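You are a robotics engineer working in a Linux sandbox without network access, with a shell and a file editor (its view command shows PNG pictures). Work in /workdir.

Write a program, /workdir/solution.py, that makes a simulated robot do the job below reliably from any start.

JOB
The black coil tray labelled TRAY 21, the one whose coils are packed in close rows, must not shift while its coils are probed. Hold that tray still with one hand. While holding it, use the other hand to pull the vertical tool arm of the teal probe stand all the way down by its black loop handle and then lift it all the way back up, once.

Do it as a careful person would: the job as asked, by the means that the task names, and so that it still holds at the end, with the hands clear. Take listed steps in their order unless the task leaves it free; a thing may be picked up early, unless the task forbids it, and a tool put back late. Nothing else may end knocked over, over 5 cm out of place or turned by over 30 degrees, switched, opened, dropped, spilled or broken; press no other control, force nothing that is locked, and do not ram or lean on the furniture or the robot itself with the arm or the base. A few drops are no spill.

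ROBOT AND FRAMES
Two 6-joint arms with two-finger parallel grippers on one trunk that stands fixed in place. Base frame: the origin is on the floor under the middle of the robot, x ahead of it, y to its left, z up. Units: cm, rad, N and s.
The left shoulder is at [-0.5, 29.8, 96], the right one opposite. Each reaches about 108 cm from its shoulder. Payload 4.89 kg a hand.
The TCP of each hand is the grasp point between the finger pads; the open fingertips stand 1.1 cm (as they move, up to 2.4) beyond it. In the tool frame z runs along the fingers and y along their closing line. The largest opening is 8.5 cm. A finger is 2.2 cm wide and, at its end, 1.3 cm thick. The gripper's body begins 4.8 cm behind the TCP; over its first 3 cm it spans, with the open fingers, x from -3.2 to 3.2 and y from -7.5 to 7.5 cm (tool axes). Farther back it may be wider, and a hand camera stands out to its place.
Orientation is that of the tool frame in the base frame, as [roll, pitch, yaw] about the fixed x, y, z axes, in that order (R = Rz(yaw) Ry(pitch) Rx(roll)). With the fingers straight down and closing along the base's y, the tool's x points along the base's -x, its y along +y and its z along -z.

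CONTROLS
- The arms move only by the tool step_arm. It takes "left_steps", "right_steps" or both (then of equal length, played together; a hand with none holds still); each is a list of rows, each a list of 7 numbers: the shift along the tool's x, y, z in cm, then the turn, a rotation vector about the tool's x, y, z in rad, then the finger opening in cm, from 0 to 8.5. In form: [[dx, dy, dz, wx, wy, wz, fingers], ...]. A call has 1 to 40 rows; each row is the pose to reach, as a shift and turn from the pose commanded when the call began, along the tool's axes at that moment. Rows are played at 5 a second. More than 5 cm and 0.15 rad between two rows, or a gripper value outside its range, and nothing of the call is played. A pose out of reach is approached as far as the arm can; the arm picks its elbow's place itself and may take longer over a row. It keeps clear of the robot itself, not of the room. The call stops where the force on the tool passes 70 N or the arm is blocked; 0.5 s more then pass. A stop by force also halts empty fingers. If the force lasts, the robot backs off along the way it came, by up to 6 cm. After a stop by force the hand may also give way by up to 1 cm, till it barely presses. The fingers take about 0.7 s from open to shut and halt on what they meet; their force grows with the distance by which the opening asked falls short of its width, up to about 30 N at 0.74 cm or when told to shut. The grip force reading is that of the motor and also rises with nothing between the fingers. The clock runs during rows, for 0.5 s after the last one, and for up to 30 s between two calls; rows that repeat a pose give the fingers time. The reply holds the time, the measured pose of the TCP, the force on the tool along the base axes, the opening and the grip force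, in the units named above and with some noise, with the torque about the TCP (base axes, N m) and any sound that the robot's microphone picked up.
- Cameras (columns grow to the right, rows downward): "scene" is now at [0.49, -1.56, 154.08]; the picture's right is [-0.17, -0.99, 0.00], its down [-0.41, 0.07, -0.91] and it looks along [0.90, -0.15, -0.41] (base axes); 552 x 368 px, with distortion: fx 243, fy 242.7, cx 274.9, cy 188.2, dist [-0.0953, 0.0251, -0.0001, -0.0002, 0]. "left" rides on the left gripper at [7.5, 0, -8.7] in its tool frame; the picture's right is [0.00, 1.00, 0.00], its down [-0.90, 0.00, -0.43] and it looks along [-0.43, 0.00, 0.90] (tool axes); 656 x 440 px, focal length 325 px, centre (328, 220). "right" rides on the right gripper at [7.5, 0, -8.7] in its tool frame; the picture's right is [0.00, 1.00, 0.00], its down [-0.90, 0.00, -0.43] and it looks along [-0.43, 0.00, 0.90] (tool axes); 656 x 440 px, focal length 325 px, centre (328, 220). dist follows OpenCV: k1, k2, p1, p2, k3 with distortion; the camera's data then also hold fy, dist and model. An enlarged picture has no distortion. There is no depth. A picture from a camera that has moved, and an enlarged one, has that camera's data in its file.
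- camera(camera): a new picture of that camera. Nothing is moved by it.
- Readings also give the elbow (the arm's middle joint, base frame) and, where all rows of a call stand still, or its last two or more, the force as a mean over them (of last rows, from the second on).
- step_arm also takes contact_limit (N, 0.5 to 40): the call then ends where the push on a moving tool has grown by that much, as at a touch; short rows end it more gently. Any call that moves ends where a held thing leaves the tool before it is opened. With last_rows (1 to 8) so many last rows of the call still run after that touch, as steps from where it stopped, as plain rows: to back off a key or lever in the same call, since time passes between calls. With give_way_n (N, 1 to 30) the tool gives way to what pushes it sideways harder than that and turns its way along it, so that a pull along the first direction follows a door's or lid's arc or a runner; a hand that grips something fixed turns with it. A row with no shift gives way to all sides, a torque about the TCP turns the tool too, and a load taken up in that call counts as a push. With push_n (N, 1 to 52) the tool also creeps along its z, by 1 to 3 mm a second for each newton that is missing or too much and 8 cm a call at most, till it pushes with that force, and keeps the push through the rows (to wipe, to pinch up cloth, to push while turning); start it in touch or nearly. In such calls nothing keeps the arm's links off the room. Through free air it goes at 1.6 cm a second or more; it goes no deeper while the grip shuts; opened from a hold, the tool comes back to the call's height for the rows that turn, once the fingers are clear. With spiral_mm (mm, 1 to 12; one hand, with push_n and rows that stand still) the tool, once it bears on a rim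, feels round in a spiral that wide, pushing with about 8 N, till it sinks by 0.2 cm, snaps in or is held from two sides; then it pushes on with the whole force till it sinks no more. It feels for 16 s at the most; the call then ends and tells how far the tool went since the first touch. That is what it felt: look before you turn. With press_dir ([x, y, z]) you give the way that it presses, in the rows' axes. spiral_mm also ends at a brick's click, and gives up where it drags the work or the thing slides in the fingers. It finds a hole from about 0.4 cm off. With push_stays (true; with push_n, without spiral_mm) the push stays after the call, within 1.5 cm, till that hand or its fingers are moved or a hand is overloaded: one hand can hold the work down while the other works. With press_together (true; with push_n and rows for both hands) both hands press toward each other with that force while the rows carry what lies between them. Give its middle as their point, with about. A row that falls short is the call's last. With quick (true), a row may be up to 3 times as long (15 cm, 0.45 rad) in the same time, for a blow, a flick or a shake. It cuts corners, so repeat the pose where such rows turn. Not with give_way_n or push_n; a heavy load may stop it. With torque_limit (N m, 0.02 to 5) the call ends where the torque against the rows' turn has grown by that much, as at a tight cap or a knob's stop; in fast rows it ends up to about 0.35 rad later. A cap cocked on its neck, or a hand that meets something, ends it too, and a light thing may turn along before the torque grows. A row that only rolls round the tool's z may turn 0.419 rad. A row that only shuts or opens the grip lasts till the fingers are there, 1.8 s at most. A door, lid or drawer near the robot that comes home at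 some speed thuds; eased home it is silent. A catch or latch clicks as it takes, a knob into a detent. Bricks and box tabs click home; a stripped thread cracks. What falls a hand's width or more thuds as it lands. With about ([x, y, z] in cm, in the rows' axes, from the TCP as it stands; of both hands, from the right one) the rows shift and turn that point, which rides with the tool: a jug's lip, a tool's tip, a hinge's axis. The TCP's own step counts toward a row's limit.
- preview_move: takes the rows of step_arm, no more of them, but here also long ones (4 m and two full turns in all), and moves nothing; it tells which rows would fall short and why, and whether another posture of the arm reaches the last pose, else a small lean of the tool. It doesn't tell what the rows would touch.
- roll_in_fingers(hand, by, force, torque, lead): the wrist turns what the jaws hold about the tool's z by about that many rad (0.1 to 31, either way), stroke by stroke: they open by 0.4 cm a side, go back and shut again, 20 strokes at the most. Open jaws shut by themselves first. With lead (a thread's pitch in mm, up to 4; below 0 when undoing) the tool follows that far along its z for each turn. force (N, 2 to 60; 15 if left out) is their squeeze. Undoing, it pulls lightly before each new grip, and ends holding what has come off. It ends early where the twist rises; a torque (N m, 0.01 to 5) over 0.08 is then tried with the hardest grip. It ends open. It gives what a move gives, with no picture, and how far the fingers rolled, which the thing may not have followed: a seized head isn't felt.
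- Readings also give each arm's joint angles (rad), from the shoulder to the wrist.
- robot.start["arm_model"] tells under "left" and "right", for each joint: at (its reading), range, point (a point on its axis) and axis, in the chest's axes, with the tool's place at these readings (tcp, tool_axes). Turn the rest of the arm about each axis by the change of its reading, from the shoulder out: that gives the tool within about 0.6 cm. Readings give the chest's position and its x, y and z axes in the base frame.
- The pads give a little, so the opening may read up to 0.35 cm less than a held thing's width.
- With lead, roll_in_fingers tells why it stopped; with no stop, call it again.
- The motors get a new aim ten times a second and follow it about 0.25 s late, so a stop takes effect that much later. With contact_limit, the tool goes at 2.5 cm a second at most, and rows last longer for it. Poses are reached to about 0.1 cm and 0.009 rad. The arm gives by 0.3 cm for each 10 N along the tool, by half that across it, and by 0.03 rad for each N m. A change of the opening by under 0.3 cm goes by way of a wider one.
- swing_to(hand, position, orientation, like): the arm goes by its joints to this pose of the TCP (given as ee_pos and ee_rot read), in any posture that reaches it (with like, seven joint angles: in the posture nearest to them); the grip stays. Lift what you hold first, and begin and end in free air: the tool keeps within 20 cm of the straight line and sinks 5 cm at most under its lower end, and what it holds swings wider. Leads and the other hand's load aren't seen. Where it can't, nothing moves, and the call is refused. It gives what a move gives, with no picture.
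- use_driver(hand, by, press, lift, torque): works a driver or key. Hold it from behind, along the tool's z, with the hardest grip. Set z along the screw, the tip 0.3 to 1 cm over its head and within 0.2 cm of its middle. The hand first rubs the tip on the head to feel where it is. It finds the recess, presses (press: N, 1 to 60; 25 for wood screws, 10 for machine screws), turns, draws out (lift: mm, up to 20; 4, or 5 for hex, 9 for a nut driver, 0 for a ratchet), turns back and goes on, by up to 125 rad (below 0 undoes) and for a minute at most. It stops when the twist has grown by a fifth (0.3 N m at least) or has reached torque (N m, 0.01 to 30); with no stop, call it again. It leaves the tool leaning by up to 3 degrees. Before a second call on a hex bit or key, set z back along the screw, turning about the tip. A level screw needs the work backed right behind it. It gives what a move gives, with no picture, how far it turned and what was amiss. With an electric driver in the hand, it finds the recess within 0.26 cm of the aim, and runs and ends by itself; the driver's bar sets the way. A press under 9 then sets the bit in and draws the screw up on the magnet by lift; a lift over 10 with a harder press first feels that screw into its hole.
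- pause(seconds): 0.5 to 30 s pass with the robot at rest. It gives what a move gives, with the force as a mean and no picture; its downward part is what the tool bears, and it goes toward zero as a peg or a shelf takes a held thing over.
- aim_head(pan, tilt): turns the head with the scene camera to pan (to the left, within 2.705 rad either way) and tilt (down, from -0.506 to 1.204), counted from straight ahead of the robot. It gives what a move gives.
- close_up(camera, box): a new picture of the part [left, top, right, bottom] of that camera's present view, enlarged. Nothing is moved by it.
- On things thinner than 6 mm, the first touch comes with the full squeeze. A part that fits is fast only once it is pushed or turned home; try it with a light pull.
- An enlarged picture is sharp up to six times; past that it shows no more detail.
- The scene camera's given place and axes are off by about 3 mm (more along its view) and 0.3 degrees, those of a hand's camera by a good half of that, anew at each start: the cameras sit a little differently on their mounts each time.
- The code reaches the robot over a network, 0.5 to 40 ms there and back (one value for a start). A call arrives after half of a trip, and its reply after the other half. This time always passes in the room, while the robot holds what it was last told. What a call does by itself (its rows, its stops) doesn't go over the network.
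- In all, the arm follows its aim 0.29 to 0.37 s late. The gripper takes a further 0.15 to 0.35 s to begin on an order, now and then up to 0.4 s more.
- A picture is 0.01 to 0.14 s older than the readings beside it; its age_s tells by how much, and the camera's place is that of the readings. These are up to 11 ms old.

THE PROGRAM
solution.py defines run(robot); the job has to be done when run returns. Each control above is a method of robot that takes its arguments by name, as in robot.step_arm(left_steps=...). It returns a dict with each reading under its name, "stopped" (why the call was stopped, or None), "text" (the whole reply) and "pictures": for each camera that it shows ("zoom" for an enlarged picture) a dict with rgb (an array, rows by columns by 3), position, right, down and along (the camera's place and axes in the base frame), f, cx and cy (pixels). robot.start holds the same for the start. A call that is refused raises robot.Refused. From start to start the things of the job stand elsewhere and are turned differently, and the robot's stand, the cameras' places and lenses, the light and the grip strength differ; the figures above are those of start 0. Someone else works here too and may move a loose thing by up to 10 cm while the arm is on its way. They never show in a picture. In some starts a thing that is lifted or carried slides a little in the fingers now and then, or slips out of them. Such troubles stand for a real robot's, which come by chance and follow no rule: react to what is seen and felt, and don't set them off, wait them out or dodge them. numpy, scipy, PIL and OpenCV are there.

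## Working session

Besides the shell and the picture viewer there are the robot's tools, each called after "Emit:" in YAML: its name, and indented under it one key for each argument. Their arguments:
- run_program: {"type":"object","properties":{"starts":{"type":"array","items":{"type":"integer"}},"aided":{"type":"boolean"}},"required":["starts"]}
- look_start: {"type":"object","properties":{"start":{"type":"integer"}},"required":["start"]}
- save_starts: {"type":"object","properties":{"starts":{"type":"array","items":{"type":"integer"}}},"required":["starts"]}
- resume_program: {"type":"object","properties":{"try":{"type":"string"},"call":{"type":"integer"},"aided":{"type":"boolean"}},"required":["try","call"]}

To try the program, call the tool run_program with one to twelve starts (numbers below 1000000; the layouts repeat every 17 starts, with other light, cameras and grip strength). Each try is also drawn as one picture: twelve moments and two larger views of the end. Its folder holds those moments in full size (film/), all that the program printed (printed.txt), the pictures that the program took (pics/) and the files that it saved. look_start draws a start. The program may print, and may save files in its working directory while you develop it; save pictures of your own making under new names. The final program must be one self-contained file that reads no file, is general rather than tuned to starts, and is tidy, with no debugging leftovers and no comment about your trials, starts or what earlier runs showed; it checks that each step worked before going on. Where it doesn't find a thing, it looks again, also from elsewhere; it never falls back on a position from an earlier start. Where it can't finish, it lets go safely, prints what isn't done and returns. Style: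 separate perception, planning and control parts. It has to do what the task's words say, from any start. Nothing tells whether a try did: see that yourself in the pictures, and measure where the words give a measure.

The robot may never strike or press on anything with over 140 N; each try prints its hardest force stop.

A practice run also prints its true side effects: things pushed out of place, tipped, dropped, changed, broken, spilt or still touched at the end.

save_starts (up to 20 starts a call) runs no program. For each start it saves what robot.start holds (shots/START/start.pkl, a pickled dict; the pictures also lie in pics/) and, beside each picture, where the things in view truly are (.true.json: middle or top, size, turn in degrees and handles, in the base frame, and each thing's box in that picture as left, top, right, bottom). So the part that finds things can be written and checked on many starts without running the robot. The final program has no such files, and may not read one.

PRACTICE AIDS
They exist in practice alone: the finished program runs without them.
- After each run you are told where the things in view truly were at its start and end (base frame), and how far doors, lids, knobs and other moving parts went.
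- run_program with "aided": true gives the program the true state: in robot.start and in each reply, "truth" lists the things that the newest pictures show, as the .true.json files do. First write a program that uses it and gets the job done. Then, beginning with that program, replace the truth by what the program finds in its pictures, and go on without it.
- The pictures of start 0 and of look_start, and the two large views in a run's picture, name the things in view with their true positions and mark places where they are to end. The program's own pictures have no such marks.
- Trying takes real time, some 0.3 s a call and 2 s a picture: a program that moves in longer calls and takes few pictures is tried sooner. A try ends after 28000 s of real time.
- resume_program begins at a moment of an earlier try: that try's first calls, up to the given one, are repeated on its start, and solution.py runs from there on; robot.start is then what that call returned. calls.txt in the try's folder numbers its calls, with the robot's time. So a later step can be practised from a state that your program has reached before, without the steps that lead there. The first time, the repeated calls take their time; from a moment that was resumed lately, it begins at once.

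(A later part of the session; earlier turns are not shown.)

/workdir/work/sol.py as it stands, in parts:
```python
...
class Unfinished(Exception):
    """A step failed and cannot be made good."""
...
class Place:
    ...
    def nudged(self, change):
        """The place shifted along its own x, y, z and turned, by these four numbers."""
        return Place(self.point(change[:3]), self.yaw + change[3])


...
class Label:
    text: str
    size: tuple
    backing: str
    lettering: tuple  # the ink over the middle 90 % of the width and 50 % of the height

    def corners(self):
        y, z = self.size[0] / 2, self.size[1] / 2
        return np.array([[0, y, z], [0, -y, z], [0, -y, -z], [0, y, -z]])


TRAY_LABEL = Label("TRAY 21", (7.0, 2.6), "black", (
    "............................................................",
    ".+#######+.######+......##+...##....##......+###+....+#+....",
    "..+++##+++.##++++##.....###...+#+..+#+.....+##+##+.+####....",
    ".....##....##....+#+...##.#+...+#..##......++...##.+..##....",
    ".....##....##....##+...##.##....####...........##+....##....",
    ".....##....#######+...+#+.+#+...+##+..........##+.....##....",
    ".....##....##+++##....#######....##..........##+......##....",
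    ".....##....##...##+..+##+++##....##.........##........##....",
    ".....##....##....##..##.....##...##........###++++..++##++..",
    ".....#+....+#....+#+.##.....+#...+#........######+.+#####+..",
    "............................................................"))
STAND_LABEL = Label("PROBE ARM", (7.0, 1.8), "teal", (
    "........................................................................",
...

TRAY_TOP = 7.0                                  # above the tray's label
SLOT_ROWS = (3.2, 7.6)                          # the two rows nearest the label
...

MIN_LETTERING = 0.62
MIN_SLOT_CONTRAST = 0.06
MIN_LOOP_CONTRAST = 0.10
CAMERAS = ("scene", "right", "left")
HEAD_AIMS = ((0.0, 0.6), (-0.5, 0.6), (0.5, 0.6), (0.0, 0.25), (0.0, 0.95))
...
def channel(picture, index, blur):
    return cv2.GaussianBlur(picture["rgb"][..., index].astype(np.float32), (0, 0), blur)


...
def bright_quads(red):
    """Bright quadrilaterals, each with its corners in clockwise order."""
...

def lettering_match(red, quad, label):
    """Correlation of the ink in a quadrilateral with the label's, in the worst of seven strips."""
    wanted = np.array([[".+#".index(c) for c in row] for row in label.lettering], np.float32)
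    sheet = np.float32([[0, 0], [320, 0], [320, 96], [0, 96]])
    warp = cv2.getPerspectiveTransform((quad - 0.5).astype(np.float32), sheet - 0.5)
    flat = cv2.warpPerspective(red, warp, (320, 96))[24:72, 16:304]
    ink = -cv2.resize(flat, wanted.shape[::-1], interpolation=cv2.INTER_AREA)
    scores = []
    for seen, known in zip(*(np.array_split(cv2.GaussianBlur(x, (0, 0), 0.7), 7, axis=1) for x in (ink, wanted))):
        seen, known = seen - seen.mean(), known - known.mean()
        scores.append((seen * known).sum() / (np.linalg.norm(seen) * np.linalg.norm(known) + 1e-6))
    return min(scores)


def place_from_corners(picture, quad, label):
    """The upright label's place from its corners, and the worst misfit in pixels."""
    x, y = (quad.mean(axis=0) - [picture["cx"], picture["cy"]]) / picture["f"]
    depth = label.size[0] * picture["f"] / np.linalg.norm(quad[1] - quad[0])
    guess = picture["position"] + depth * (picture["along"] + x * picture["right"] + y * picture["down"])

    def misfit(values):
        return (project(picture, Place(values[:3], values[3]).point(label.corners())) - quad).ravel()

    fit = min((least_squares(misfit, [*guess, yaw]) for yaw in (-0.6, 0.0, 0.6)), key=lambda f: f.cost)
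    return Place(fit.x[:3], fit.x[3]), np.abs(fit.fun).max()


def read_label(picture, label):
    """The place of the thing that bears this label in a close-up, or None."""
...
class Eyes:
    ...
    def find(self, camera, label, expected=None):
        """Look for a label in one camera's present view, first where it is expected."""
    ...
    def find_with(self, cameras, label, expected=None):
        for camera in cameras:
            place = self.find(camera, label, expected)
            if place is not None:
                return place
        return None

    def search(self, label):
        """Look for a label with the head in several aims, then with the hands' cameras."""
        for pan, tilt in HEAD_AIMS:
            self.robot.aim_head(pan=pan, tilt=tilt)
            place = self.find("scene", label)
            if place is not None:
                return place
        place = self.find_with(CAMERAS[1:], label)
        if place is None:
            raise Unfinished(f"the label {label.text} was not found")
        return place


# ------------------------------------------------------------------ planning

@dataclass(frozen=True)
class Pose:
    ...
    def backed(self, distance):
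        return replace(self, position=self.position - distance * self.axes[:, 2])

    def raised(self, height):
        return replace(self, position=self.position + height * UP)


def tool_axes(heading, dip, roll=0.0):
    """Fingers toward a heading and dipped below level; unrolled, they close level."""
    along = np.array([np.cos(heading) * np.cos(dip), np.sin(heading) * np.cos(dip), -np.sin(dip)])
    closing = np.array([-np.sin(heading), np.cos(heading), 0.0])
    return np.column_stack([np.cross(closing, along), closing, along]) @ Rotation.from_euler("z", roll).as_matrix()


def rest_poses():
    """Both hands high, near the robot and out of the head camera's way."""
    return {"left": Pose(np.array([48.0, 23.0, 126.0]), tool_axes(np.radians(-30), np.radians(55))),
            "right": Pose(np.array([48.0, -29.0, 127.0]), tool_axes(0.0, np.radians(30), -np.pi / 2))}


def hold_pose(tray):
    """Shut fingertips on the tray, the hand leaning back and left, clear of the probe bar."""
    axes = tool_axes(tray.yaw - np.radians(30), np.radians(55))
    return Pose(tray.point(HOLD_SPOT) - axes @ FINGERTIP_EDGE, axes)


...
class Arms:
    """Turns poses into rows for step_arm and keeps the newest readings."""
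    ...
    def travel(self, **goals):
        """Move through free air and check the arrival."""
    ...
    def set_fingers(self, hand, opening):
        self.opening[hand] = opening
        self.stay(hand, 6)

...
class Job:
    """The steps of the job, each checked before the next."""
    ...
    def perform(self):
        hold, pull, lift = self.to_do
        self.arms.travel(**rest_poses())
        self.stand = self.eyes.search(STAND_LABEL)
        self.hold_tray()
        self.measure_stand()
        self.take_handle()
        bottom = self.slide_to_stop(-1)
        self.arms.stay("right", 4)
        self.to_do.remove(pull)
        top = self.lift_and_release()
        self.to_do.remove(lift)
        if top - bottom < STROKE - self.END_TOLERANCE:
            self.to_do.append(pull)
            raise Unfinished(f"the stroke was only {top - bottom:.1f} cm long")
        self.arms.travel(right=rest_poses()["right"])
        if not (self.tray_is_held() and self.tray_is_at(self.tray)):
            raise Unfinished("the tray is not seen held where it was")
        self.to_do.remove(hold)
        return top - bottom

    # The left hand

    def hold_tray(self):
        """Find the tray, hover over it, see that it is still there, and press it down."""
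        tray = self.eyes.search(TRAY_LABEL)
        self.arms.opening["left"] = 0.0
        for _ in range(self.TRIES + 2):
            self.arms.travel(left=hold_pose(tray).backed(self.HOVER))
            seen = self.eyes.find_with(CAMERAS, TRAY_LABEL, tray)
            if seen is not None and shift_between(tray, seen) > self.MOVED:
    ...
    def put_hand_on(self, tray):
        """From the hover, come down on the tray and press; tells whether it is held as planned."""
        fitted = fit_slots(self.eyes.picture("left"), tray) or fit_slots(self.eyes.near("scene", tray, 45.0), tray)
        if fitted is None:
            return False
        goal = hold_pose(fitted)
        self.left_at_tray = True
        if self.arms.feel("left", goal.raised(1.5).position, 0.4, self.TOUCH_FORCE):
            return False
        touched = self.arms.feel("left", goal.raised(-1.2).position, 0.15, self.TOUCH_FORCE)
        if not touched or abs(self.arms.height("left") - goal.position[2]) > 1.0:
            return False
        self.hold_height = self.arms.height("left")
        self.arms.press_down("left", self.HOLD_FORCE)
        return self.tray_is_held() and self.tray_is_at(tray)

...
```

```bash
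cd /workdir && cp work/sol.py work/sol_v2.py && python3 - <<'EOF'
s=open('work/sol.py').read()
s=s.replace('''    lettering: tuple  # the ink over the middle 90 % of the width and 50 % of the height

''','''    lettering: tuple        # the ink over the middle 90 % of the width and 50 % of the height
    lookalikes: tuple = ()  # letterings that it must not be taken for

''')
old=s[s.index('TRAY_LABEL = Label('):s.index('STAND_LABEL = Label(')]
rows=[l.strip().strip('),').strip('"') for l in old.splitlines()[1:]]
two=[".........",
     ".+###+...",
     "+##+##+..",
     "++..+#+..",
     "....##+..",
     "...##+...",
     ".+##+....",
     "+##+.....",
     "###++++..",
     "+#####+..",
     "........."]
assert all(len(r)==60 for r in rows) and len(rows)==11
new='TRAY_21 = (\n'+',\n'.join('    "%s"'%r for r in rows)+')\n'
new+='LAST_DIGIT_2 = (\n'+',\n'.join('    "%s"'%r for r in two)+')\n'
new+='TRAY_22 = tuple(row[:-len(end)] + end for row, end in zip(TRAY_21, LAST_DIGIT_2))\n'
old2=s[s.index('STAND_LABEL = Label('):s.index('TRAY_TOP =')]
rows2=[l.strip().strip('),').strip('"') for l in old2.strip().splitlines()[1:]]
new+='PROBE_ARM = (\n'+',\n'.join('    "%s"'%r for r in rows2)+')\n\n'
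new+='TRAY_LABEL = Label("TRAY 21", (7.0, 2.6), "black", TRAY_21, lookalikes=(TRAY_22,))\n'
new+='STAND_LABEL = Label("PROBE ARM", (7.0, 1.8), "teal", PROBE_ARM)\n\n'
s=s.replace(old+old2,new)
old=s[s.index('def lettering_match('):s.index('def place_from_corners(')]
new='''def strip_matches(ink, lettering):
    """Correlation of a flattened label's ink with a lettering, in each of seven strips."""
    wanted = np.array([[".+#".index(c) for c in row] for row in lettering], np.float32)
    ink = cv2.resize(ink, wanted.shape[::-1], interpolation=cv2.INTER_AREA)
    scores = []
    for seen, known in zip(*(np.array_split(cv2.GaussianBlur(x, (0, 0), 0.7), 7, axis=1) for x in (ink, wanted))):
        seen, known = seen - seen.mean(), known - known.mean()
        scores.append((seen * known).sum() / (np.linalg.norm(seen) * np.linalg.norm(known) + 1e-6))
    return np.array(scores)


def lettering_match(red, quad, label):
    """How well a quadrilateral bears the label in its worst strip; 0 if a lookalike fits as well."""
    sheet = np.float32([[0, 0], [320, 0], [320, 96], [0, 96]])
    warp = cv2.getPerspectiveTransform((quad - 0.5).astype(np.float32), sheet - 0.5)
    ink = -cv2.warpPerspective(red, warp, (320, 96))[24:72, 16:304]
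    scores = strip_matches(ink, label.lettering)
    if any(scores.sum() - strip_matches(ink, other).sum() < MIN_LEAD for other in label.lookalikes):
        return 0.0
    return scores.min()


'''
s=s.replace(old,new)
s=s.replace('MIN_LETTERING = 0.62\n','MIN_LETTERING = 0.62\nMIN_LEAD = 0.05\n')
open('work/sol.py','w').write(s)
EOF
sed -n 38,100p work/sol.py
cat > work/t4.py <<'EOF'
import sys,pickle,glob,json
sys.path.insert(0,'work')
from sol import *
import sol
from PIL import Image
def lead(z):
    red=channel(z,0,0.8); out=[]
    for q in bright_quads(red):
        for k in range(4):
            quad=np.roll(q,k,axis=0)
            sheet = np.float32([[0, 0], [320, 0], [320, 96], [0, 96]])
            warp = cv2.getPerspectiveTransform((quad - 0.5).astype(np.float32), sheet - 0.5)
            ink = -cv2.warpPerspective(red, warp, (320, 96))[24:72, 16:304]
            a,b=strip_matches(ink,TRAY_21),strip_matches(ink,TRAY_22)
            if max(a.min(),b.min())>0.5: out.append((round(float(a.min()),2),round(float(a.sum()-b.sum()),2)))
    return out
def load(p):
    j=json.load(open(p[:-4]+'.json')); j={k:(np.array(v) if isinstance(v,list) else v) for k,v in j.items()}; j['rgb']=np.array(Image.open(p).convert('RGB')); return j
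for d in sorted(glob.glob('runs/008_start*')):
    o=pickle.load(open(d+'/data.pkl','rb'))
    print(d,[(lead(z),read_label(z,TRAY_LABEL) is not None) for z in o['z']])
for d in sorted(glob.glob('runs/00[678]_start*')):
    print(d,[(p[-12:-9],l,read_label(load(p),TRAY_LABEL) is not None) for p in sorted(glob.glob(d+'/pics/*zoom.png')) for l in [lead(load(p))] if l])
EOF
python3 work/t4.py
```

```text
        return Place(self.point(change[:3]), self.yaw + change[3])


@dataclass(frozen=True)
class Label:
    text: str
    size: tuple
    backing: str
    lettering: tuple        # the ink over the middle 90 % of the width and 50 % of the height
    lookalikes: tuple = ()  # letterings that it must not be taken for

    def corners(self):
        y, z = self.size[0] / 2, self.size[1] / 2
        return np.array([[0, y, z], [0, -y, z], [0, -y, -z], [0, y, -z]])


TRAY_21 = (
    "............................................................",
    ".+#######+.######+......##+...##....##......+###+....+#+....",
    "..+++##+++.##++++##.....###...+#+..+#+.....+##+##+.+####....",
    ".....##....##....+#+...##.#+...+#..##......++...##.+..##....",
    ".....##....##....##+...##.##....####...........##+....##....",
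    ".....##....#######+...+#+.+#+...+##+..........##+.....##....",
    ".....##....##+++##....#######....##..........##+......##....",
    ".....##....##...##+..+##+++##....##.........##........##....",
    ".....##....##....##..##.....##...##........###++++..++##++..",
    ".....#+....+#....+#+.##.....+#...+#........######+.+#####+..",
    "............................................................")
LAST_DIGIT_2 = (
    ".........",
    ".+###+...",
    "+##+##+..",
    "++..+#+..",
    "....##+..",
    "...##+...",
    ".+##+....",
    "+##+.....",
    "###++++..",
    "+#####+..",
    ".........")
TRAY_22 = tuple(row[:-len(end)] + end for row, end in zip(TRAY_21, LAST_DIGIT_2))
PROBE_ARM = (
    "........................................................................",
    "..+####+..#####+...+####...#####+..######......+#+...+#####..+#+...##...",
    "..+#+.+##.#+..+#+.+#+..##..#+..+#..#+..........###...+#...##.###..+##...",
    "..+#...##.#+...#+.#+....#+.#+..+#..#+.........+#.#...+#...+#.###..#+#...",
    "..+#++##+.######..#+....#+.#####+..#####+.....#+.+#..+#####+.#+++.#.#...",
    "..+##++...##++#+..#+....#+.#+...#+.#+.........#####..+#++#+..#+.#++.#...",
    "..+#......#+..##..+#+..##..#+..+#+.#+........##...#+.+#..+#..#+.##..#...",
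    "..+#......#+...#+..+####...#####+..######....#+...+#.+#...+#.++.+#..#...",
    "........................................................................")

TRAY_LABEL = Label("TRAY 21", (7.0, 2.6), "black", TRAY_21, lookalikes=(TRAY_22,))
STAND_LABEL = Label("PROBE ARM", (7.0, 1.8), "teal", PROBE_ARM)

TRAY_TOP = 7.0                                  # above the tray's label
SLOT_ROWS = (3.2, 7.6)                          # the two rows nearest the label
SLOT_COLUMNS = (-12.2, -6.1, 0.0, 6.1, 12.2)
SLOT_HALF = (0.47, 2.37)
HOLD_SPOT = (5.4, 12.0, TRAY_TOP)               # flat strip between those rows, at the left

HANDLE_AT_TOP = np.array([-3.85, 0.1, -17.4])   # middle of the loop's bar, from the stand's label
LOOP_HALF_WIDTH, LOOP_BEND, LOOP_RADIUS = 5.4, 1.6, 0.95
runs/008_start11 [([(0.94, 0.29)], True), ([], False), ([(0.74, -0.26)], False)]
runs/008_start14 [([(0.95, 0.29)], True), ([], False), ([(0.71, -0.3)], False)]
runs/008_start2 [([(0.93, 0.3)], True), ([(0.75, -0.28)], False), ([], False)]
runs/008_start3 [([(0.96, 0.32)], True), ([(0.7, -0.33)], False), ([], False)]
runs/008_start5 [([(0.86, 0.33)], True), ([(0.72, -0.27)], False), ([], False)]
runs/008_start8 [([], False), ([(0.94, 0.33)], True), ([(0.7, -0.31)], False)]
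runs/006_start2 [('009', [(0.94, 0.33)], True), ('012', [(0.94, 0.31)], True), ('020', [(0.94, 0.34)], True)]
runs/006_start9 [('009', [(0.94, 0.29)], True), ('013', [(0.95, 0.29)], True), ('021', [(0.94, 0.33)], True)]
runs/007_start17 [('009', [(0.95, 0.32)], True), ('012', [(0.92, 0.29)], True), ('020', [(0.92, 0.29)], True)]
runs/007_start18 [('009', [(0.95, 0.31)], True), ('012', [(0.95, 0.3)], True), ('020', [(0.95, 0.3)], True)]
runs/007_start20 [('009', [(0.95, 0.33)], True), ('013', [(0.95, 0.33)], True), ('021', [(0.95, 0.32)], True)]
runs/007_start21 [('009', [(0.95, 0.31)], True), ('012', [(0.95, 0.31)], True), ('020', [(0.95, 0.31)], True)]
runs/007_start22 [('008', [(0.94, 0.29)], True), ('012', [(0.95, 0.32)], True), ('020', [(0.94, 0.32)], True)]
runs/007_start23 [('009', [(0.95, 0.3)], True), ('013', [(0.95, 0.31)], True), ('021', [(0.95, 0.32)], True)]
runs/007_start24 [('008', [(0.95, 0.31)], True), ('012', [(0.96, 0.31)], True), ('020', [(0.96, 0.31)], True)]
runs/007_start25 [('009', [(0.96, 0.31)], True), ('012', [(0.95, 0.31)], True), ('020', [(0.95, 0.31)], True)]
runs/008_start11 [('005', [(0.94, 0.29)], True), ('007', [(0.74, -0.26)], False), ('009', [(0.93, 0.28)], True), ('022', [(0.96, 0.32)], True)]
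runs/008_start14 [('005', [(0.95, 0.29)], True), ('007', [(0.71, -0.3)], False), ('009', [(0.93, 0.27)], True), ('020', [(0.68, -0.37)], False), ('022', [(0.94, 0.29)], True)]
runs/008_start2 [('005', [(0.93, 0.3)], True), ('006', [(0.75, -0.28)], False), ('009', [(0.89, 0.24)], True)]
runs/008_start3 [('005', [(0.96, 0.32)], True), ('006', [(0.7, -0.33)], False), ('009', [(0.94, 0.31)], True), ('016', [(0.97, 0.32)], True)]
runs/008_start5 [('005', [(0.86, 0.33)], True), ('006', [(0.72, -0.27)], False), ('009', [(0.9, 0.25)], True), ('016', [(0.97, 0.32)], True)]
runs/008_start8 [('006', [(0.94, 0.33)], True), ('007', [(0.7, -0.31)], False), ('009', [(0.94, 0.3)], True)]
```

```bash
cd /workdir && python3 - <<'EOF'
s=open('work/sol.py').read()
old=s[s.index('    def search(self, label):'):s.index('# ------------------------------------------------------------------ planning')]
new='''    def scan(self, label):
        """Look for a label with the head in several aims."""
        for pan, tilt in HEAD_AIMS:
            self.robot.aim_head(pan=pan, tilt=tilt)
            place = self.find("scene", label)
            if place is not None:
                return place
        self.robot.aim_head(pan=HEAD_AIMS[0][0], tilt=HEAD_AIMS[0][1])
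        return None


'''
s=s.replace(old,new)
s=s.replace('''def hold_pose(tray):''','''def lookout_poses():
    """The right hand at its resting place, turned so that its camera sweeps the bench."""
    rest = rest_poses()["right"]
    return [replace(rest, axes=tool_axes(np.radians(heading), np.radians(dip), -np.pi / 2))
            for heading, dip in ((25, 30), (45, 50), (-10, 30))]


def hold_pose(tray):''')
s=s.replace('self.eyes.search(','self.search(')
s=s.replace('''    # The left hand
''','''    def search(self, label):
        """Look for a label with the head and, failing that, with the right hand's camera."""
        place = self.eyes.scan(label)
        if place is not None:
            return place
        for pose in lookout_poses():
            self.arms.travel(right=pose)
            place = self.eyes.find_with(CAMERAS, label)
            if place is not None:
                self.arms.travel(right=rest_poses()["right"])
                return place
        raise Unfinished(f"the label {label.text} was not found")

    # The left hand
''')
s=s.replace('goal.raised(1.5).position, 0.4','goal.raised(2.0).position, 0.4').replace('goal.raised(-1.2).position, 0.15','goal.raised(-1.8).position, 0.15').replace('goal.position[2]) > 1.0:','goal.position[2]) > 1.5:')
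open('work/sol.py','w').write(s)
EOF
cat work/sol.py work/trace.py > solution.py; python3 -m pyflakes work/sol.py 2>/dev/null; python3 -c "import sys; sys.path.insert(0,'work'); import sol"
```

```text
(no output)
```

Emit:
run_program:
  starts: [10,12,13]
  aided: true

```text
start 10: the program ran to its end; ended at 93 s after 44 calls; force stops 0; side effects: none; picture: runs/009_start10/film.png
truly, at the start (base frame, cm): test tray middle [95.0, -9.0, 86.0], turned -90.0 degrees; vertical tool arm middle [87.8, -7.9, 119.8], slid to 0.0 (shut 0.0, open 11.4)
truly, at the end (base frame, cm): test tray middle [95.0, -9.0, 86.0], turned -90.0 degrees; vertical tool arm middle [87.8, -7.9, 119.8], slid to 0.0 (shut 0.0, open 11.4)
truly, parts that move: vertical tool arm slides from 0 (shut) to 114 (open) mm: 0 at the start, 0 to 114 on the way, 0 at the end; tester clear button slides from 0 (shut) to 4 (open) mm: -0 at the start, -0 to -0 on the way, -0 at the end; tester power switch turns from 0 (shut) to 90 (open) degrees: 90 at the start, 90 to 90 on the way, 90 at the end; first test probe slides from 0 (shut) to 6 (open) mm: -0 at the start, -0 to 3.6 on the way, -0 at the end; third test probe slides from 0 (shut) to 6 (open) mm: -0 at the start, -0 to 3.8 on the way, -0 at the end; seventh test probe slides from 0 (shut) to 6 (open) mm: -0 at the start, -0 to -0 on the way, -0 at the end; eighth test probe slides from 0 (shut) to 6 (open) mm: -0 at the start, -0 to -0 on the way, -0 at the end; second test probe slides from 0 (shut) to 6 (open) mm: -0 at the start, -0 to 3 on the way, -0 at the end
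Done: the probe arm went 11.4 cm down and back up while TRAY 21 was held still.

start 12: the program ran to its end; ended at 92 s after 44 calls; force stops 0; side effects: none; picture: runs/009_start12/film.png
truly, at the start (base frame, cm): test tray middle [100.0, -9.0, 86.0], turned -90.0 degrees; vertical tool arm middle [92.8, -7.9, 119.8], slid to 0.0 (shut 0.0, open 11.4)
truly, at the end (base frame, cm): test tray middle [100.0, -9.0, 86.0], turned -90.0 degrees; vertical tool arm middle [92.8, -7.9, 119.8], slid to 0.0 (shut 0.0, open 11.4)
truly, parts that move: vertical tool arm slides from 0 (shut) to 114 (open) mm: 0 at the start, 0 to 114 on the way, 0 at the end; tester clear button slides from 0 (shut) to 4 (open) mm: -0 at the start, -0 to -0 on the way, -0 at the end; tester power switch turns from 0 (shut) to 90 (open) degrees: 90 at the start, 90 to 90 on the way, 90 at the end; first test probe slides from 0 (shut) to 6 (open) mm: -0 at the start, -0 to 3.6 on the way, -0 at the end; third test probe slides from 0 (shut) to 6 (open) mm: -0 at the start, -0 to 3.8 on the way, -0 at the end; sixth test probe slides from 0 (shut) to 6 (open) mm: -0 at the start, -0 to 3.8 on the way, -0 at the end; seventh test probe slides from 0 (shut) to 6 (open) mm: -0 at the start, -0 to -0 on the way, -0 at the end; eighth test probe slides from 0 (shut) to 6 (open) mm: -0 at the start, -0 to -0 on the way, -0 at the end
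Done: the probe arm went 11.4 cm down and back up while TRAY 21 was held still.

start 13: the program ran to its end; ended at 88 s after 44 calls; force stops 0; side effects: none; picture: runs/009_start13/film.png
truly, at the start (base frame, cm): test tray middle [95.0, -9.0, 86.0], turned -90.0 degrees; vertical tool arm middle [87.8, -7.9, 119.8], slid to 0.0 (shut 0.0, open 11.4)
truly, at the end (base frame, cm): test tray middle [95.0, -9.0, 86.0], turned -90.0 degrees; vertical tool arm middle [87.8, -7.9, 119.8], slid to -0.0 (shut 0.0, open 11.4)
truly, parts that move: vertical tool arm slides from 0 (shut) to 114 (open) mm: 0 at the start, 0 to 114 on the way, -0 at the end; tester clear button slides from 0 (shut) to 4 (open) mm: -0 at the start, -0 to -0 on the way, -0 at the end; tester power switch turns from 0 (shut) to 90 (open) degrees: 90 at the start, 90 to 90 on the way, 90 at the end; first test probe slides from 0 (shut) to 6 (open) mm: -0 at the start, -0 to 3.6 on the way, -0 at the end; third test probe slides from 0 (shut) to 6 (open) mm: -0 at the start, -0 to 3.8 on the way, -0 at the end; sixth test probe slides from 0 (shut) to 6 (open) mm: -0 at the start, -0 to 3.8 on the way, -0 at the end; seventh test probe slides from 0 (shut) to 6 (open) mm: -0 at the start, -0 to -0 on the way, -0 at the end; eighth test probe slides from 0 (shut) to 6 (open) mm: -0 at the start, -0 to -0 on the way, -0 at the end
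Done: the probe arm went 11.4 cm down and back up while TRAY 21 was held still.
```

View /workdir/runs/009_start12/film.png

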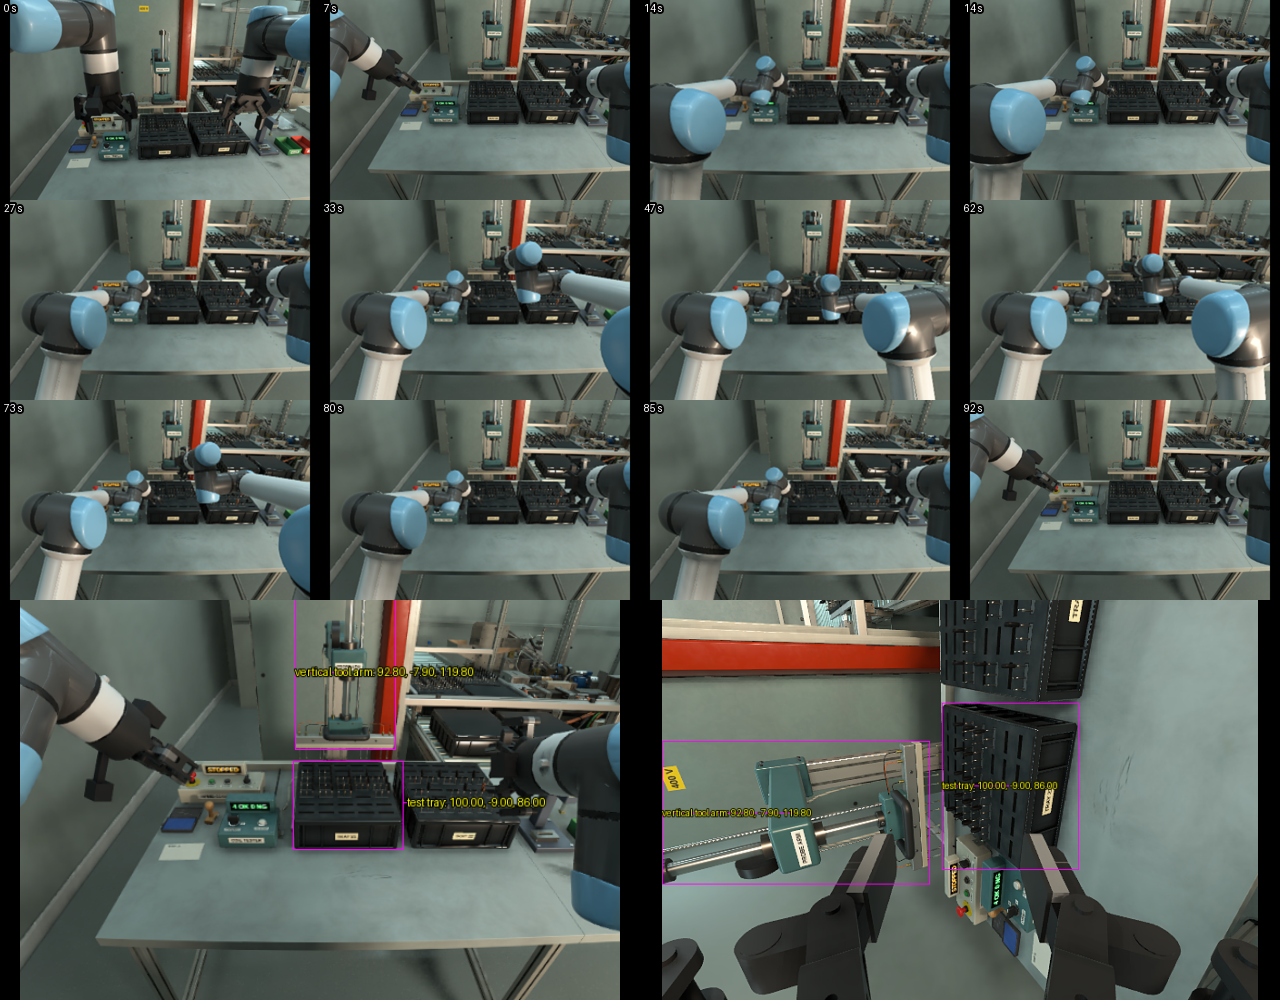

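```bash
cd /workdir && cat runs/009_start12/trace.txt
```

```text
  5.7 l+r  L [48.02, 23.06, 125.99] [-0.9, 0.2, -0.8] R [47.97, -28.98, 126.98] [0.3, 0.3, 0.3] 8.52  
 label PROBE ARM f 1666 None
 label PROBE ARM f 1808 (array([ 86.16,  -7.53, 115.77]), -0.9)
 label TRAY 21 f 1872 (array([99.97, -8.73, 85.87]), -0.1)
 14.1 l  L [81.37, 6.19, 102.77] [-0.3, -0.9, -0.6] R [48.04, -28.99, 126.99] [0.5, -0.9, -0.2] 8.52  
 label TRAY 21 f 1870 (array([99.95, -8.71, 85.88]), -0.1)
 slots (array([100.07,  -9.  ,  85.86]), 0.3)
 20.5 l cont L [86.45, 3.23, 96.41] [0.5, -0.2, 0.7] R [48.03, -28.99, 127.0] [0.6, 0.2, -0.3] 8.52  
 24.3 l cont L [86.41, 3.23, 94.59] [0.3, -0.3, 0.4] R [48.04, -28.99, 126.99] [0.3, -0.4, 0.9] 8.52 and): the force on the tool changed 
 26.9 l push,push,pres L [86.37, 3.24, 94.56] [-2.1, 0.6, 19.5] R [47.98, -28.97, 127.01] [0.2, -0.4, 0.1] 8.52  
 label TRAY 21 f 1870 (array([99.92, -8.71, 85.92]), -0.1)
 30.5 r  L [86.37, 3.24, 94.56] [-0.6, 0.2, 19.7] R [64.08, -12.52, 128.51] [-0.5, 0.2, -0.3] 8.52  
 label PROBE ARM f 960 (array([ 85.79,  -7.58, 116.19]), 0.1)
 33.3 r  L [86.37, 3.24, 94.56] [-2.2, 0.9, 20.7] R [75.61, -10.09, 122.0] [0.1, 0.5, 0.5] 5.51  
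 handle [ 85.79  -7.54 115.85]
 35.8 r  L [86.37, 3.24, 94.56] [-0.5, 0.5, 20.4] R [80.7, -8.78, 118.8] [0.0, -0.3, 0.2] 5.51  
 39.6 r cont L [86.37, 3.24, 94.56] [-0.5, 0.0, 20.8] R [85.79, -7.52, 115.9] [0.5, -0.3, -0.9] 5.51  
 42.2 r  L [86.37, 3.24, 94.56] [-0.9, 0.6, 20.1] R [85.79, -7.52, 115.93] [2.3, 0.0, 1.9] 1.75  
 47.5 r cont L [86.37, 3.24, 94.56] [-1.1, 1.5, 19.5] R [85.77, -7.54, 106.27] [1.8, -1.7, 7.3] 1.75  
 52.3 r cont L [86.37, 3.24, 94.56] [1.2, 1.1, 19.8] R [85.79, -7.53, 104.54] [4.5, -2.2, 17.8] 1.75  
 54.5 r cont L [86.37, 3.24, 94.56] [-0.2, -0.4, 20.9] R [85.8, -7.53, 104.54] [-0.1, 0.1, 2.8] 1.75 and): the force on the tool changed 
 56.1 r  L [86.38, 3.24, 94.56] [0.0, -0.2, 19.6] R [85.8, -7.52, 104.54] [-2.0, -0.3, 1.1] 1.75  
 61.5 r cont L [86.38, 3.24, 94.56] [-0.6, 0.4, 20.8] R [85.81, -7.54, 114.75] [-5.6, 0.1, -0.8] 1.75  
 65.8 r cont L [86.38, 3.24, 94.56] [-1.2, 0.1, 19.4] R [85.8, -7.5, 115.93] [-3.7, -1.1, 0.2] 1.75 hand): the force on the tool change 
 68.1 r cont L [86.38, 3.24, 94.56] [-1.2, 0.1, 20.3] R [85.8, -7.5, 115.93] [-3.4, -0.7, -0.3] 1.75 and): the force on the tool changed 
 71.4 r  L [86.38, 3.24, 94.56] [-1.3, -0.1, 19.9] R [86.03, -7.54, 115.91] [-0.8, -0.4, -0.6] 5.5  
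 73.5 r  L [86.38, 3.24, 94.56] [-0.7, -0.1, 20.0] R [75.85, -9.96, 121.85] [0.4, -0.2, -0.2] 5.5  
 75.1 r  L [86.38, 3.24, 94.56] [-0.4, 0.6, 20.6] R [75.65, -9.97, 121.74] [1.0, -0.1, -0.3] 5.5  
 handle [ 85.79  -7.54 115.85]
 79.7 r  L [86.39, 3.23, 94.56] [0.4, 0.2, 20.5] R [47.98, -28.92, 127.02] [1.2, -0.3, 0.4] 5.5  
 label TRAY 21 f 1872 (array([99.95, -8.72, 85.9 ]), -0.1)
 82.2 r  L [86.39, 3.23, 94.56] [-0.8, 1.0, 20.3] R [48.02, -29.02, 126.96] [0.1, 0.4, 1.0] 5.5  
 83.8 l  L [86.44, 3.11, 94.78] [0.1, -0.5, 0.4] R [48.1, -29.02, 126.93] [-0.8, -0.1, -0.4] 5.5  
 85.4 l  L [86.38, 3.32, 96.07] [-0.5, 0.5, -0.4] R [48.09, -29.02, 126.93] [0.0, -0.8, 0.2] 5.5  
 87.2 l  L [81.24, 6.29, 104.2] [-0.3, 0.4, -0.6] R [48.1, -29.01, 126.93] [-0.7, 0.1, 0.2] 5.5  
 91.9 l  L [47.88, 22.86, 126.0] [1.1, -0.6, -0.7] R [48.09, -29.0, 126.94] [-0.2, -0.8, 0.4] 5.5  
```

```bash
cd /workdir && cat > work/faults1.py <<'EOF'


_run1 = run
def run(robot):
    n = {'search': 0, 'feel': 0}
    search = Job.search
    def s(self, label):
        p = search(self, label)
        if label is TRAY_LABEL:
            n['search'] += 1
            if n['search'] == 1:
                print('FAULT: tray estimate off'); return p.nudged([6, -6, 0, 0.1])
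        return p
    Job.search = s
    feel = Arms.feel
    def f(self, hand, position, pace, limit):
        if hand == 'right' and limit == Job.STOP_FORCE:
            n['feel'] += 1
            here = self.pose(hand).position
            if n['feel'] == 1:
                print('FAULT: handle lost half way down')
                feel(self, hand, (here + position) / 2, pace, limit)
                self.set_fingers('right', 5.5); self.travel(right=self.pose('right').backed(5)); self.set_fingers('right', 0.0)
                return False
            if n['feel'] == 2:
                r = feel(self, hand, position, pace, limit)
                print('FAULT: hold lost'); self.travel(left=self.pose('left').raised(1.5))
                return r
        return feel(self, hand, position, pace, limit)
    Arms.feel = f
    _run1(robot)
EOF
cat work/sol.py work/trace.py work/faults1.py > solution.py
```

```text
(no output)
```

Emit:
run_program:
  starts: [15,6]
  aided: true

```text
start 15: the program ran to its end; ended at 166 s after 83 calls; force stops 0; side effects: none; picture: runs/010_start15/film.png
truly, at the start (base frame, cm): test tray middle [95.0, -9.0, 86.0], turned -90.0 degrees; vertical tool arm middle [87.8, -7.9, 119.8], slid to 0.0 (shut 0.0, open 11.4)
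truly, at the end (base frame, cm): test tray middle [95.0, -9.0, 86.0], turned -90.0 degrees; vertical tool arm middle [87.8, -7.9, 119.8], slid to -0.0 (shut 0.0, open 11.4)
truly, parts that move: vertical tool arm slides from 0 (shut) to 114 (open) mm: 0 at the start, 0 to 114 on the way, -0 at the end; tester clear button slides from 0 (shut) to 4 (open) mm: -0 at the start, -0 to -0 on the way, -0 at the end; tester power switch turns from 0 (shut) to 90 (open) degrees: 90 at the start, 90 to 90 on the way, 90 at the end; first test probe slides from 0 (shut) to 6 (open) mm: -0 at the start, -0 to 3.6 on the way, -0 at the end; third test probe slides from 0 (shut) to 6 (open) mm: -0 at the start, -0 to 3.8 on the way, -0 at the end; sixth test probe slides from 0 (shut) to 6 (open) mm: -0 at the start, -0 to 3.8 on the way, -0 at the end; seventh test probe slides from 0 (shut) to 6 (open) mm: -0 at the start, -0 to -0 on the way, -0 at the end; eighth test probe slides from 0 (shut) to 6 (open) mm: -0 at the start, -0 to -0 on the way, -0 at the end
FAULT: tray estimate off
FAULT: handle lost half way down
FAULT: hold lost
Done: the probe arm went 11.4 cm down and back up while TRAY 21 was held still.

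start 6: the program ran to its end; ended at 162 s after 82 calls; force stops 0; side effects: none; picture: runs/010_start6/film.png
truly, at the start (base frame, cm): test tray middle [87.0, -14.9, 86.0], turned 88.0 degrees; vertical tool arm middle [87.8, -12.9, 119.8], slid to 0.0 (shut 0.0, open 11.4)
truly, at the end (base frame, cm): test tray middle [87.0, -14.9, 86.0], turned 88.0 degrees; vertical tool arm middle [87.8, -12.9, 119.8], slid to -0.0 (shut 0.0, open 11.4); tenth test probe middle [88.4, -26.0, 108.0], slid to -0.0 (shut 0.0, open 0.6); ninth test probe middle [88.4, -24.0, 108.0], slid to -0.0 (shut 0.0, open 0.6)
truly, parts that move: vertical tool arm slides from 0 (shut) to 114 (open) mm: 0 at the start, 0 to 114 on the way, -0 at the end; tester clear button slides from 0 (shut) to 4 (open) mm: -0 at the start, -0 to -0 on the way, -0 at the end; tester power switch turns from 0 (shut) to 90 (open) degrees: 90 at the start, 90 to 90 on the way, 90 at the end; first test probe slides from 0 (shut) to 6 (open) mm: -0 at the start, -0 to -0 on the way, -0 at the end; second test probe slides from 0 (shut) to 6 (open) mm: -0 at the start, -0 to -0 on the way, -0 at the end; fifth test probe slides from 0 (shut) to 6 (open) mm: -0 at the start, -0 to -0 on the way, -0 at the end; third test probe slides from 0 (shut) to 6 (open) mm: -0 at the start, -0 to -0 on the way, -0 at the end; fourth test probe slides from 0 (shut) to 6 (open) mm: -0 at the start, -0 to -0 on the way, -0 at the end
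FAULT: tray estimate off
FAULT: handle lost half way down
FAULT: hold lost
Done: the probe arm went 11.4 cm down and back up while TRAY 21 was held still.
```

```bash
cd /workdir && cut -c1-190 runs/010_start6/trace.txt
```

```text
  5.7 l+r  L [47.98, 22.97, 126.02] [-0.2, 0.6, 0.0] R [47.91, -29.05, 127.01] [-0.4, -1.0, -0.3] 8.5  
 label PROBE ARM f 1458 None
 label PROBE ARM f 1412 (array([ 80.72, -13.14, 115.67]), 0.8)
 label TRAY 21 f 1446 (array([ 86.95, -15.4 ,  85.86]), -1.4)
 14.6 l  L [73.05, -6.22, 102.75] [0.0, 0.0, -0.2] R [47.91, -29.06, 127.01] [-0.2, -0.6, -0.1] 8.5  
 label TRAY 21 f 1449 (array([ 86.89, -15.36,  85.93]), -1.3)
 17.2 l  L [68.72, 0.21, 102.72] [0.0, -1.1, -0.1] R [47.92, -29.03, 127.01] [0.3, -0.5, -0.8] 8.5  
 label TRAY 21 f 1446 (array([ 86.95, -15.39,  85.86]), -1.4)
 slots (array([ 87.18, -15.23,  85.75]), -1.4)
 23.9 l cont L [73.75, -2.69, 96.25] [0.2, 0.1, 0.2] R [47.92, -29.03, 127.01] [-0.5, -0.4, -0.1] 8.5  
 27.5 l cont L [73.85, -2.56, 94.58] [0.7, 0.1, 0.4] R [47.92, -29.03, 127.01] [-0.6, 0.1, -0.1] 8.5 and): the force on the tool changed 
 30.2 l push,push,pres L [73.82, -2.54, 94.56] [-0.8, -0.4, 18.6] R [47.86, -29.02, 127.04] [-0.2, -0.3, 0.3] 8.5  
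 label TRAY 21 f 1446 (array([ 86.96, -15.38,  85.86]), -1.4)
 33.2 r  L [73.82, -2.54, 94.56] [-1.0, 1.1, 18.4] R [58.72, -18.81, 128.31] [0.1, 0.0, -0.4] 8.5  
 label PROBE ARM f 966 (array([ 81.02, -12.67, 115.94]), -0.6)
 36.5 r  L [73.82, -2.54, 94.56] [-1.7, 1.0, 17.9] R [70.93, -15.38, 121.76] [-0.2, -0.1, -0.1] 5.51  
 handle [ 81.02 -12.46 115.68]
 38.8 r  L [73.82, -2.55, 94.56] [-1.5, 2.9, 19.4] R [75.79, -13.57, 118.82] [-0.1, -0.2, 0.6] 5.51  
 42.7 r cont L [73.82, -2.55, 94.56] [-1.8, 2.4, 18.9] R [81.06, -12.38, 115.58] [1.7, -0.9, 0.9] 5.51  
 45.1 r  L [73.82, -2.56, 94.56] [-1.4, 2.3, 18.3] R [81.2, -12.41, 115.69] [5.2, 2.5, 2.6] 1.72  
 48.2 r cont L [73.82, -2.56, 94.56] [-1.0, 2.8, 18.6] R [81.2, -12.4, 111.02] [5.7, 0.1, 7.0] 1.72  
 51.1 r  L [73.83, -2.56, 94.56] [-1.6, 3.4, 19.0] R [81.19, -12.37, 111.0] [0.8, 0.0, 0.5] 5.52  
 52.8 r  L [73.83, -2.56, 94.56] [-0.4, 0.8, 18.0] R [76.94, -13.57, 113.05] [0.6, 0.3, 0.5] 5.52  
 55.2 r  L [73.83, -2.56, 94.56] [-0.8, 0.8, 17.8] R [76.95, -13.55, 113.03] [0.2, -0.4, -0.4] 0.01  
 57.7 r  L [73.83, -2.56, 94.56] [-0.1, 1.5, 19.3] R [76.99, -13.62, 113.06] [0.9, 0.7, 0.4] 5.51  
 60.7 r  L [73.83, -2.56, 94.56] [-1.0, 1.7, 20.8] R [66.65, -15.98, 118.93] [1.0, -0.3, 0.5] 5.51  
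 62.4 r  L [73.83, -2.56, 94.56] [-1.0, 1.1, 20.8] R [70.9, -15.07, 121.54] [0.3, 0.3, -0.6] 5.51  
 handle [ 81.02 -12.71 110.96]
 64.9 r  L [73.83, -2.56, 94.56] [-1.7, 0.4, 21.0] R [76.19, -14.06, 113.96] [-0.1, 0.3, -0.2] 5.51  
 68.6 r cont L [73.83, -2.56, 94.56] [-1.4, 0.9, 20.7] R [80.86, -12.53, 110.87] [0.1, 0.1, 0.8] 5.51  
 71.1 r  L [73.83, -2.56, 94.56] [-1.3, 1.2, 20.8] R [80.99, -12.56, 111.13] [6.1, 0.2, 3.7] 1.77  
 74.1 r cont L [73.83, -2.56, 94.56] [-0.9, 0.4, 20.8] R [80.99, -12.57, 105.99] [5.1, -1.6, 7.4] 1.77  
 75.8 l  L [73.93, -2.57, 94.97] [0.7, 0.9, -0.1] R [80.99, -12.56, 105.92] [4.2, -2.4, 5.5] 1.77  
 77.5 l  L [73.86, -2.59, 96.04] [0.1, -0.8, -0.1] R [80.99, -12.56, 105.89] [3.6, -2.5, 5.2] 1.77  
 81.3 r  L [73.87, -2.58, 96.02] [0.2, -0.2, -0.6] R [80.89, -12.55, 105.9] [0.5, 0.7, -0.1] 5.53  
 83.3 r  L [73.85, -2.6, 96.03] [0.5, 0.8, 0.6] R [70.76, -15.13, 111.33] [-0.1, -0.9, -1.1] 5.53  
 87.0 r  L [73.87, -2.58, 96.03] [-0.2, -0.4, -0.2] R [48.01, -29.02, 126.96] [0.0, -0.2, 0.2] 5.53  
 88.7 l  L [73.77, -2.57, 97.43] [-0.2, -0.8, 0.5] R [48.01, -29.01, 126.96] [0.7, -0.3, 0.1] 5.53  
 90.5 l  L [68.84, 0.4, 105.51] [1.0, 0.1, -0.8] R [48.01, -29.0, 126.96] [0.3, 0.3, 0.7] 5.53  
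 label TRAY 21 f 1446 (array([ 86.94, -15.37,  85.88]), -1.3)
 93.8 l  L [68.64, 0.21, 102.7] [0.1, 0.1, 0.3] R [48.01, -29.02, 126.96] [-0.6, -0.4, 0.0] 5.53  
 label TRAY 21 f 1446 (array([ 86.94, -15.36,  85.88]), -1.3)
 slots (array([ 86.93, -14.77,  85.96]), -1.5)
 99.8 l cont L [73.69, -2.32, 96.61] [-0.3, -0.3, -0.1] R [48.01, -29.02, 126.95] [-0.1, 0.2, -0.1] 5.53  
103.8 l cont L [73.64, -2.14, 94.58] [0.7, 0.4, -0.1] R [48.01, -29.02, 126.96] [0.2, 0.4, -0.9] 5.53 and): the force on the tool changed 
106.4 l push,push,pres L [73.61, -2.12, 94.56] [-0.9, 1.2, 18.0] R [47.95, -29.02, 126.98] [0.1, 0.6, 0.2] 5.53  
 label TRAY 21 f 1446 (array([ 86.96, -15.37,  85.87]), -1.4)
110.6 r  L [73.61, -2.12, 94.55] [-1.7, 0.6, 20.6] R [70.88, -15.07, 111.84] [0.0, 0.6, 0.5] 5.53  
 handle [ 81.02 -12.46 105.68]
113.1 r  L [73.61, -2.12, 94.55] [-1.9, 0.5, 19.9] R [75.8, -13.64, 108.57] [0.3, -0.1, -0.2] 5.53  
117.0 r cont L [73.61, -2.12, 94.55] [-1.9, 1.2, 20.6] R [81.15, -12.54, 105.71] [0.6, -0.2, 0.1] 5.53  
119.4 r  L [73.61, -2.12, 94.55] [-1.7, 2.0, 20.0] R [81.22, -12.54, 105.75] [3.0, -0.3, 1.8] 1.71  
124.0 r cont L [73.61, -2.12, 94.55] [-1.3, 0.5, 20.3] R [81.22, -12.53, 104.28] [1.7, 0.0, 3.0] 1.71 hand): the force on the tool change 
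126.3 r cont L [73.61, -2.12, 94.55] [-1.5, 0.3, 19.9] R [81.22, -12.53, 104.28] [2.7, -0.8, 2.4] 1.71 and): the force on the tool changed 
127.7 r  L [73.61, -2.12, 94.55] [-1.6, 1.5, 20.4] R [81.22, -12.53, 104.28] [2.1, 0.1, 3.1] 1.71  
133.2 r cont L [73.62, -2.13, 94.55] [-2.4, 2.1, 20.2] R [81.23, -12.54, 114.65] [0.0, 0.6, -7.6] 1.71  
137.0 r cont L [73.62, -2.13, 94.56] [-1.7, 0.7, 21.5] R [81.22, -12.53, 115.71] [-0.8, -0.1, -10.6] 1.71 hand): the force on the tool change 
139.2 r cont L [73.62, -2.13, 94.55] [-2.6, 1.3, 20.7] R [81.22, -12.53, 115.71] [-0.4, -1.0, -10.3] 1.71 and): the force on the tool changed 
141.7 r  L [73.62, -2.13, 94.55] [-1.3, 0.9, 20.7] R [81.17, -12.52, 115.75] [0.0, 0.2, -0.2] 5.51  
144.7 r  L [73.62, -2.13, 94.55] [-0.7, 0.7, 19.8] R [71.05, -15.09, 121.75] [-0.6, -0.1, 0.4] 5.51  
146.3 r  L [73.62, -2.13, 94.55] [-1.6, 0.8, 19.7] R [71.06, -15.02, 121.44] [0.4, 0.7, -0.2] 5.51  
 handle [ 81.02 -12.46 115.68]
150.6 r  L [73.62, -2.13, 94.55] [-0.4, 0.2, 19.7] R [48.06, -29.1, 126.76] [0.8, 0.6, 0.3] 5.51  
 label TRAY 21 f 1446 (array([ 86.96, -15.36,  85.89]), -1.3)
152.8 r  L [73.62, -2.13, 94.55] [-0.2, 0.7, 19.5] R [47.92, -29.02, 127.02] [0.2, 0.0, -0.4] 5.51  
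154.5 l  L [73.75, -2.14, 94.91] [-0.2, 0.6, 0.3] R [48.0, -29.02, 126.98] [-0.1, 0.1, -0.1] 5.51  
156.2 l  L [73.62, -2.15, 96.06] [0.1, 0.0, 0.4] R [48.0, -29.02, 126.98] [-0.6, -0.2, -0.8] 5.51  
158.2 l  L [68.54, 1.02, 104.03] [-0.6, 0.4, 0.1] R [47.99, -29.01, 126.98] [0.1, -0.3, -0.1] 5.51  
162.3 l  L [48.04, 23.02, 125.91] [-0.1, -0.5, -0.2] R [48.0, -29.02, 126.98] [0.3, 0.2, 0.0] 5.51  
```

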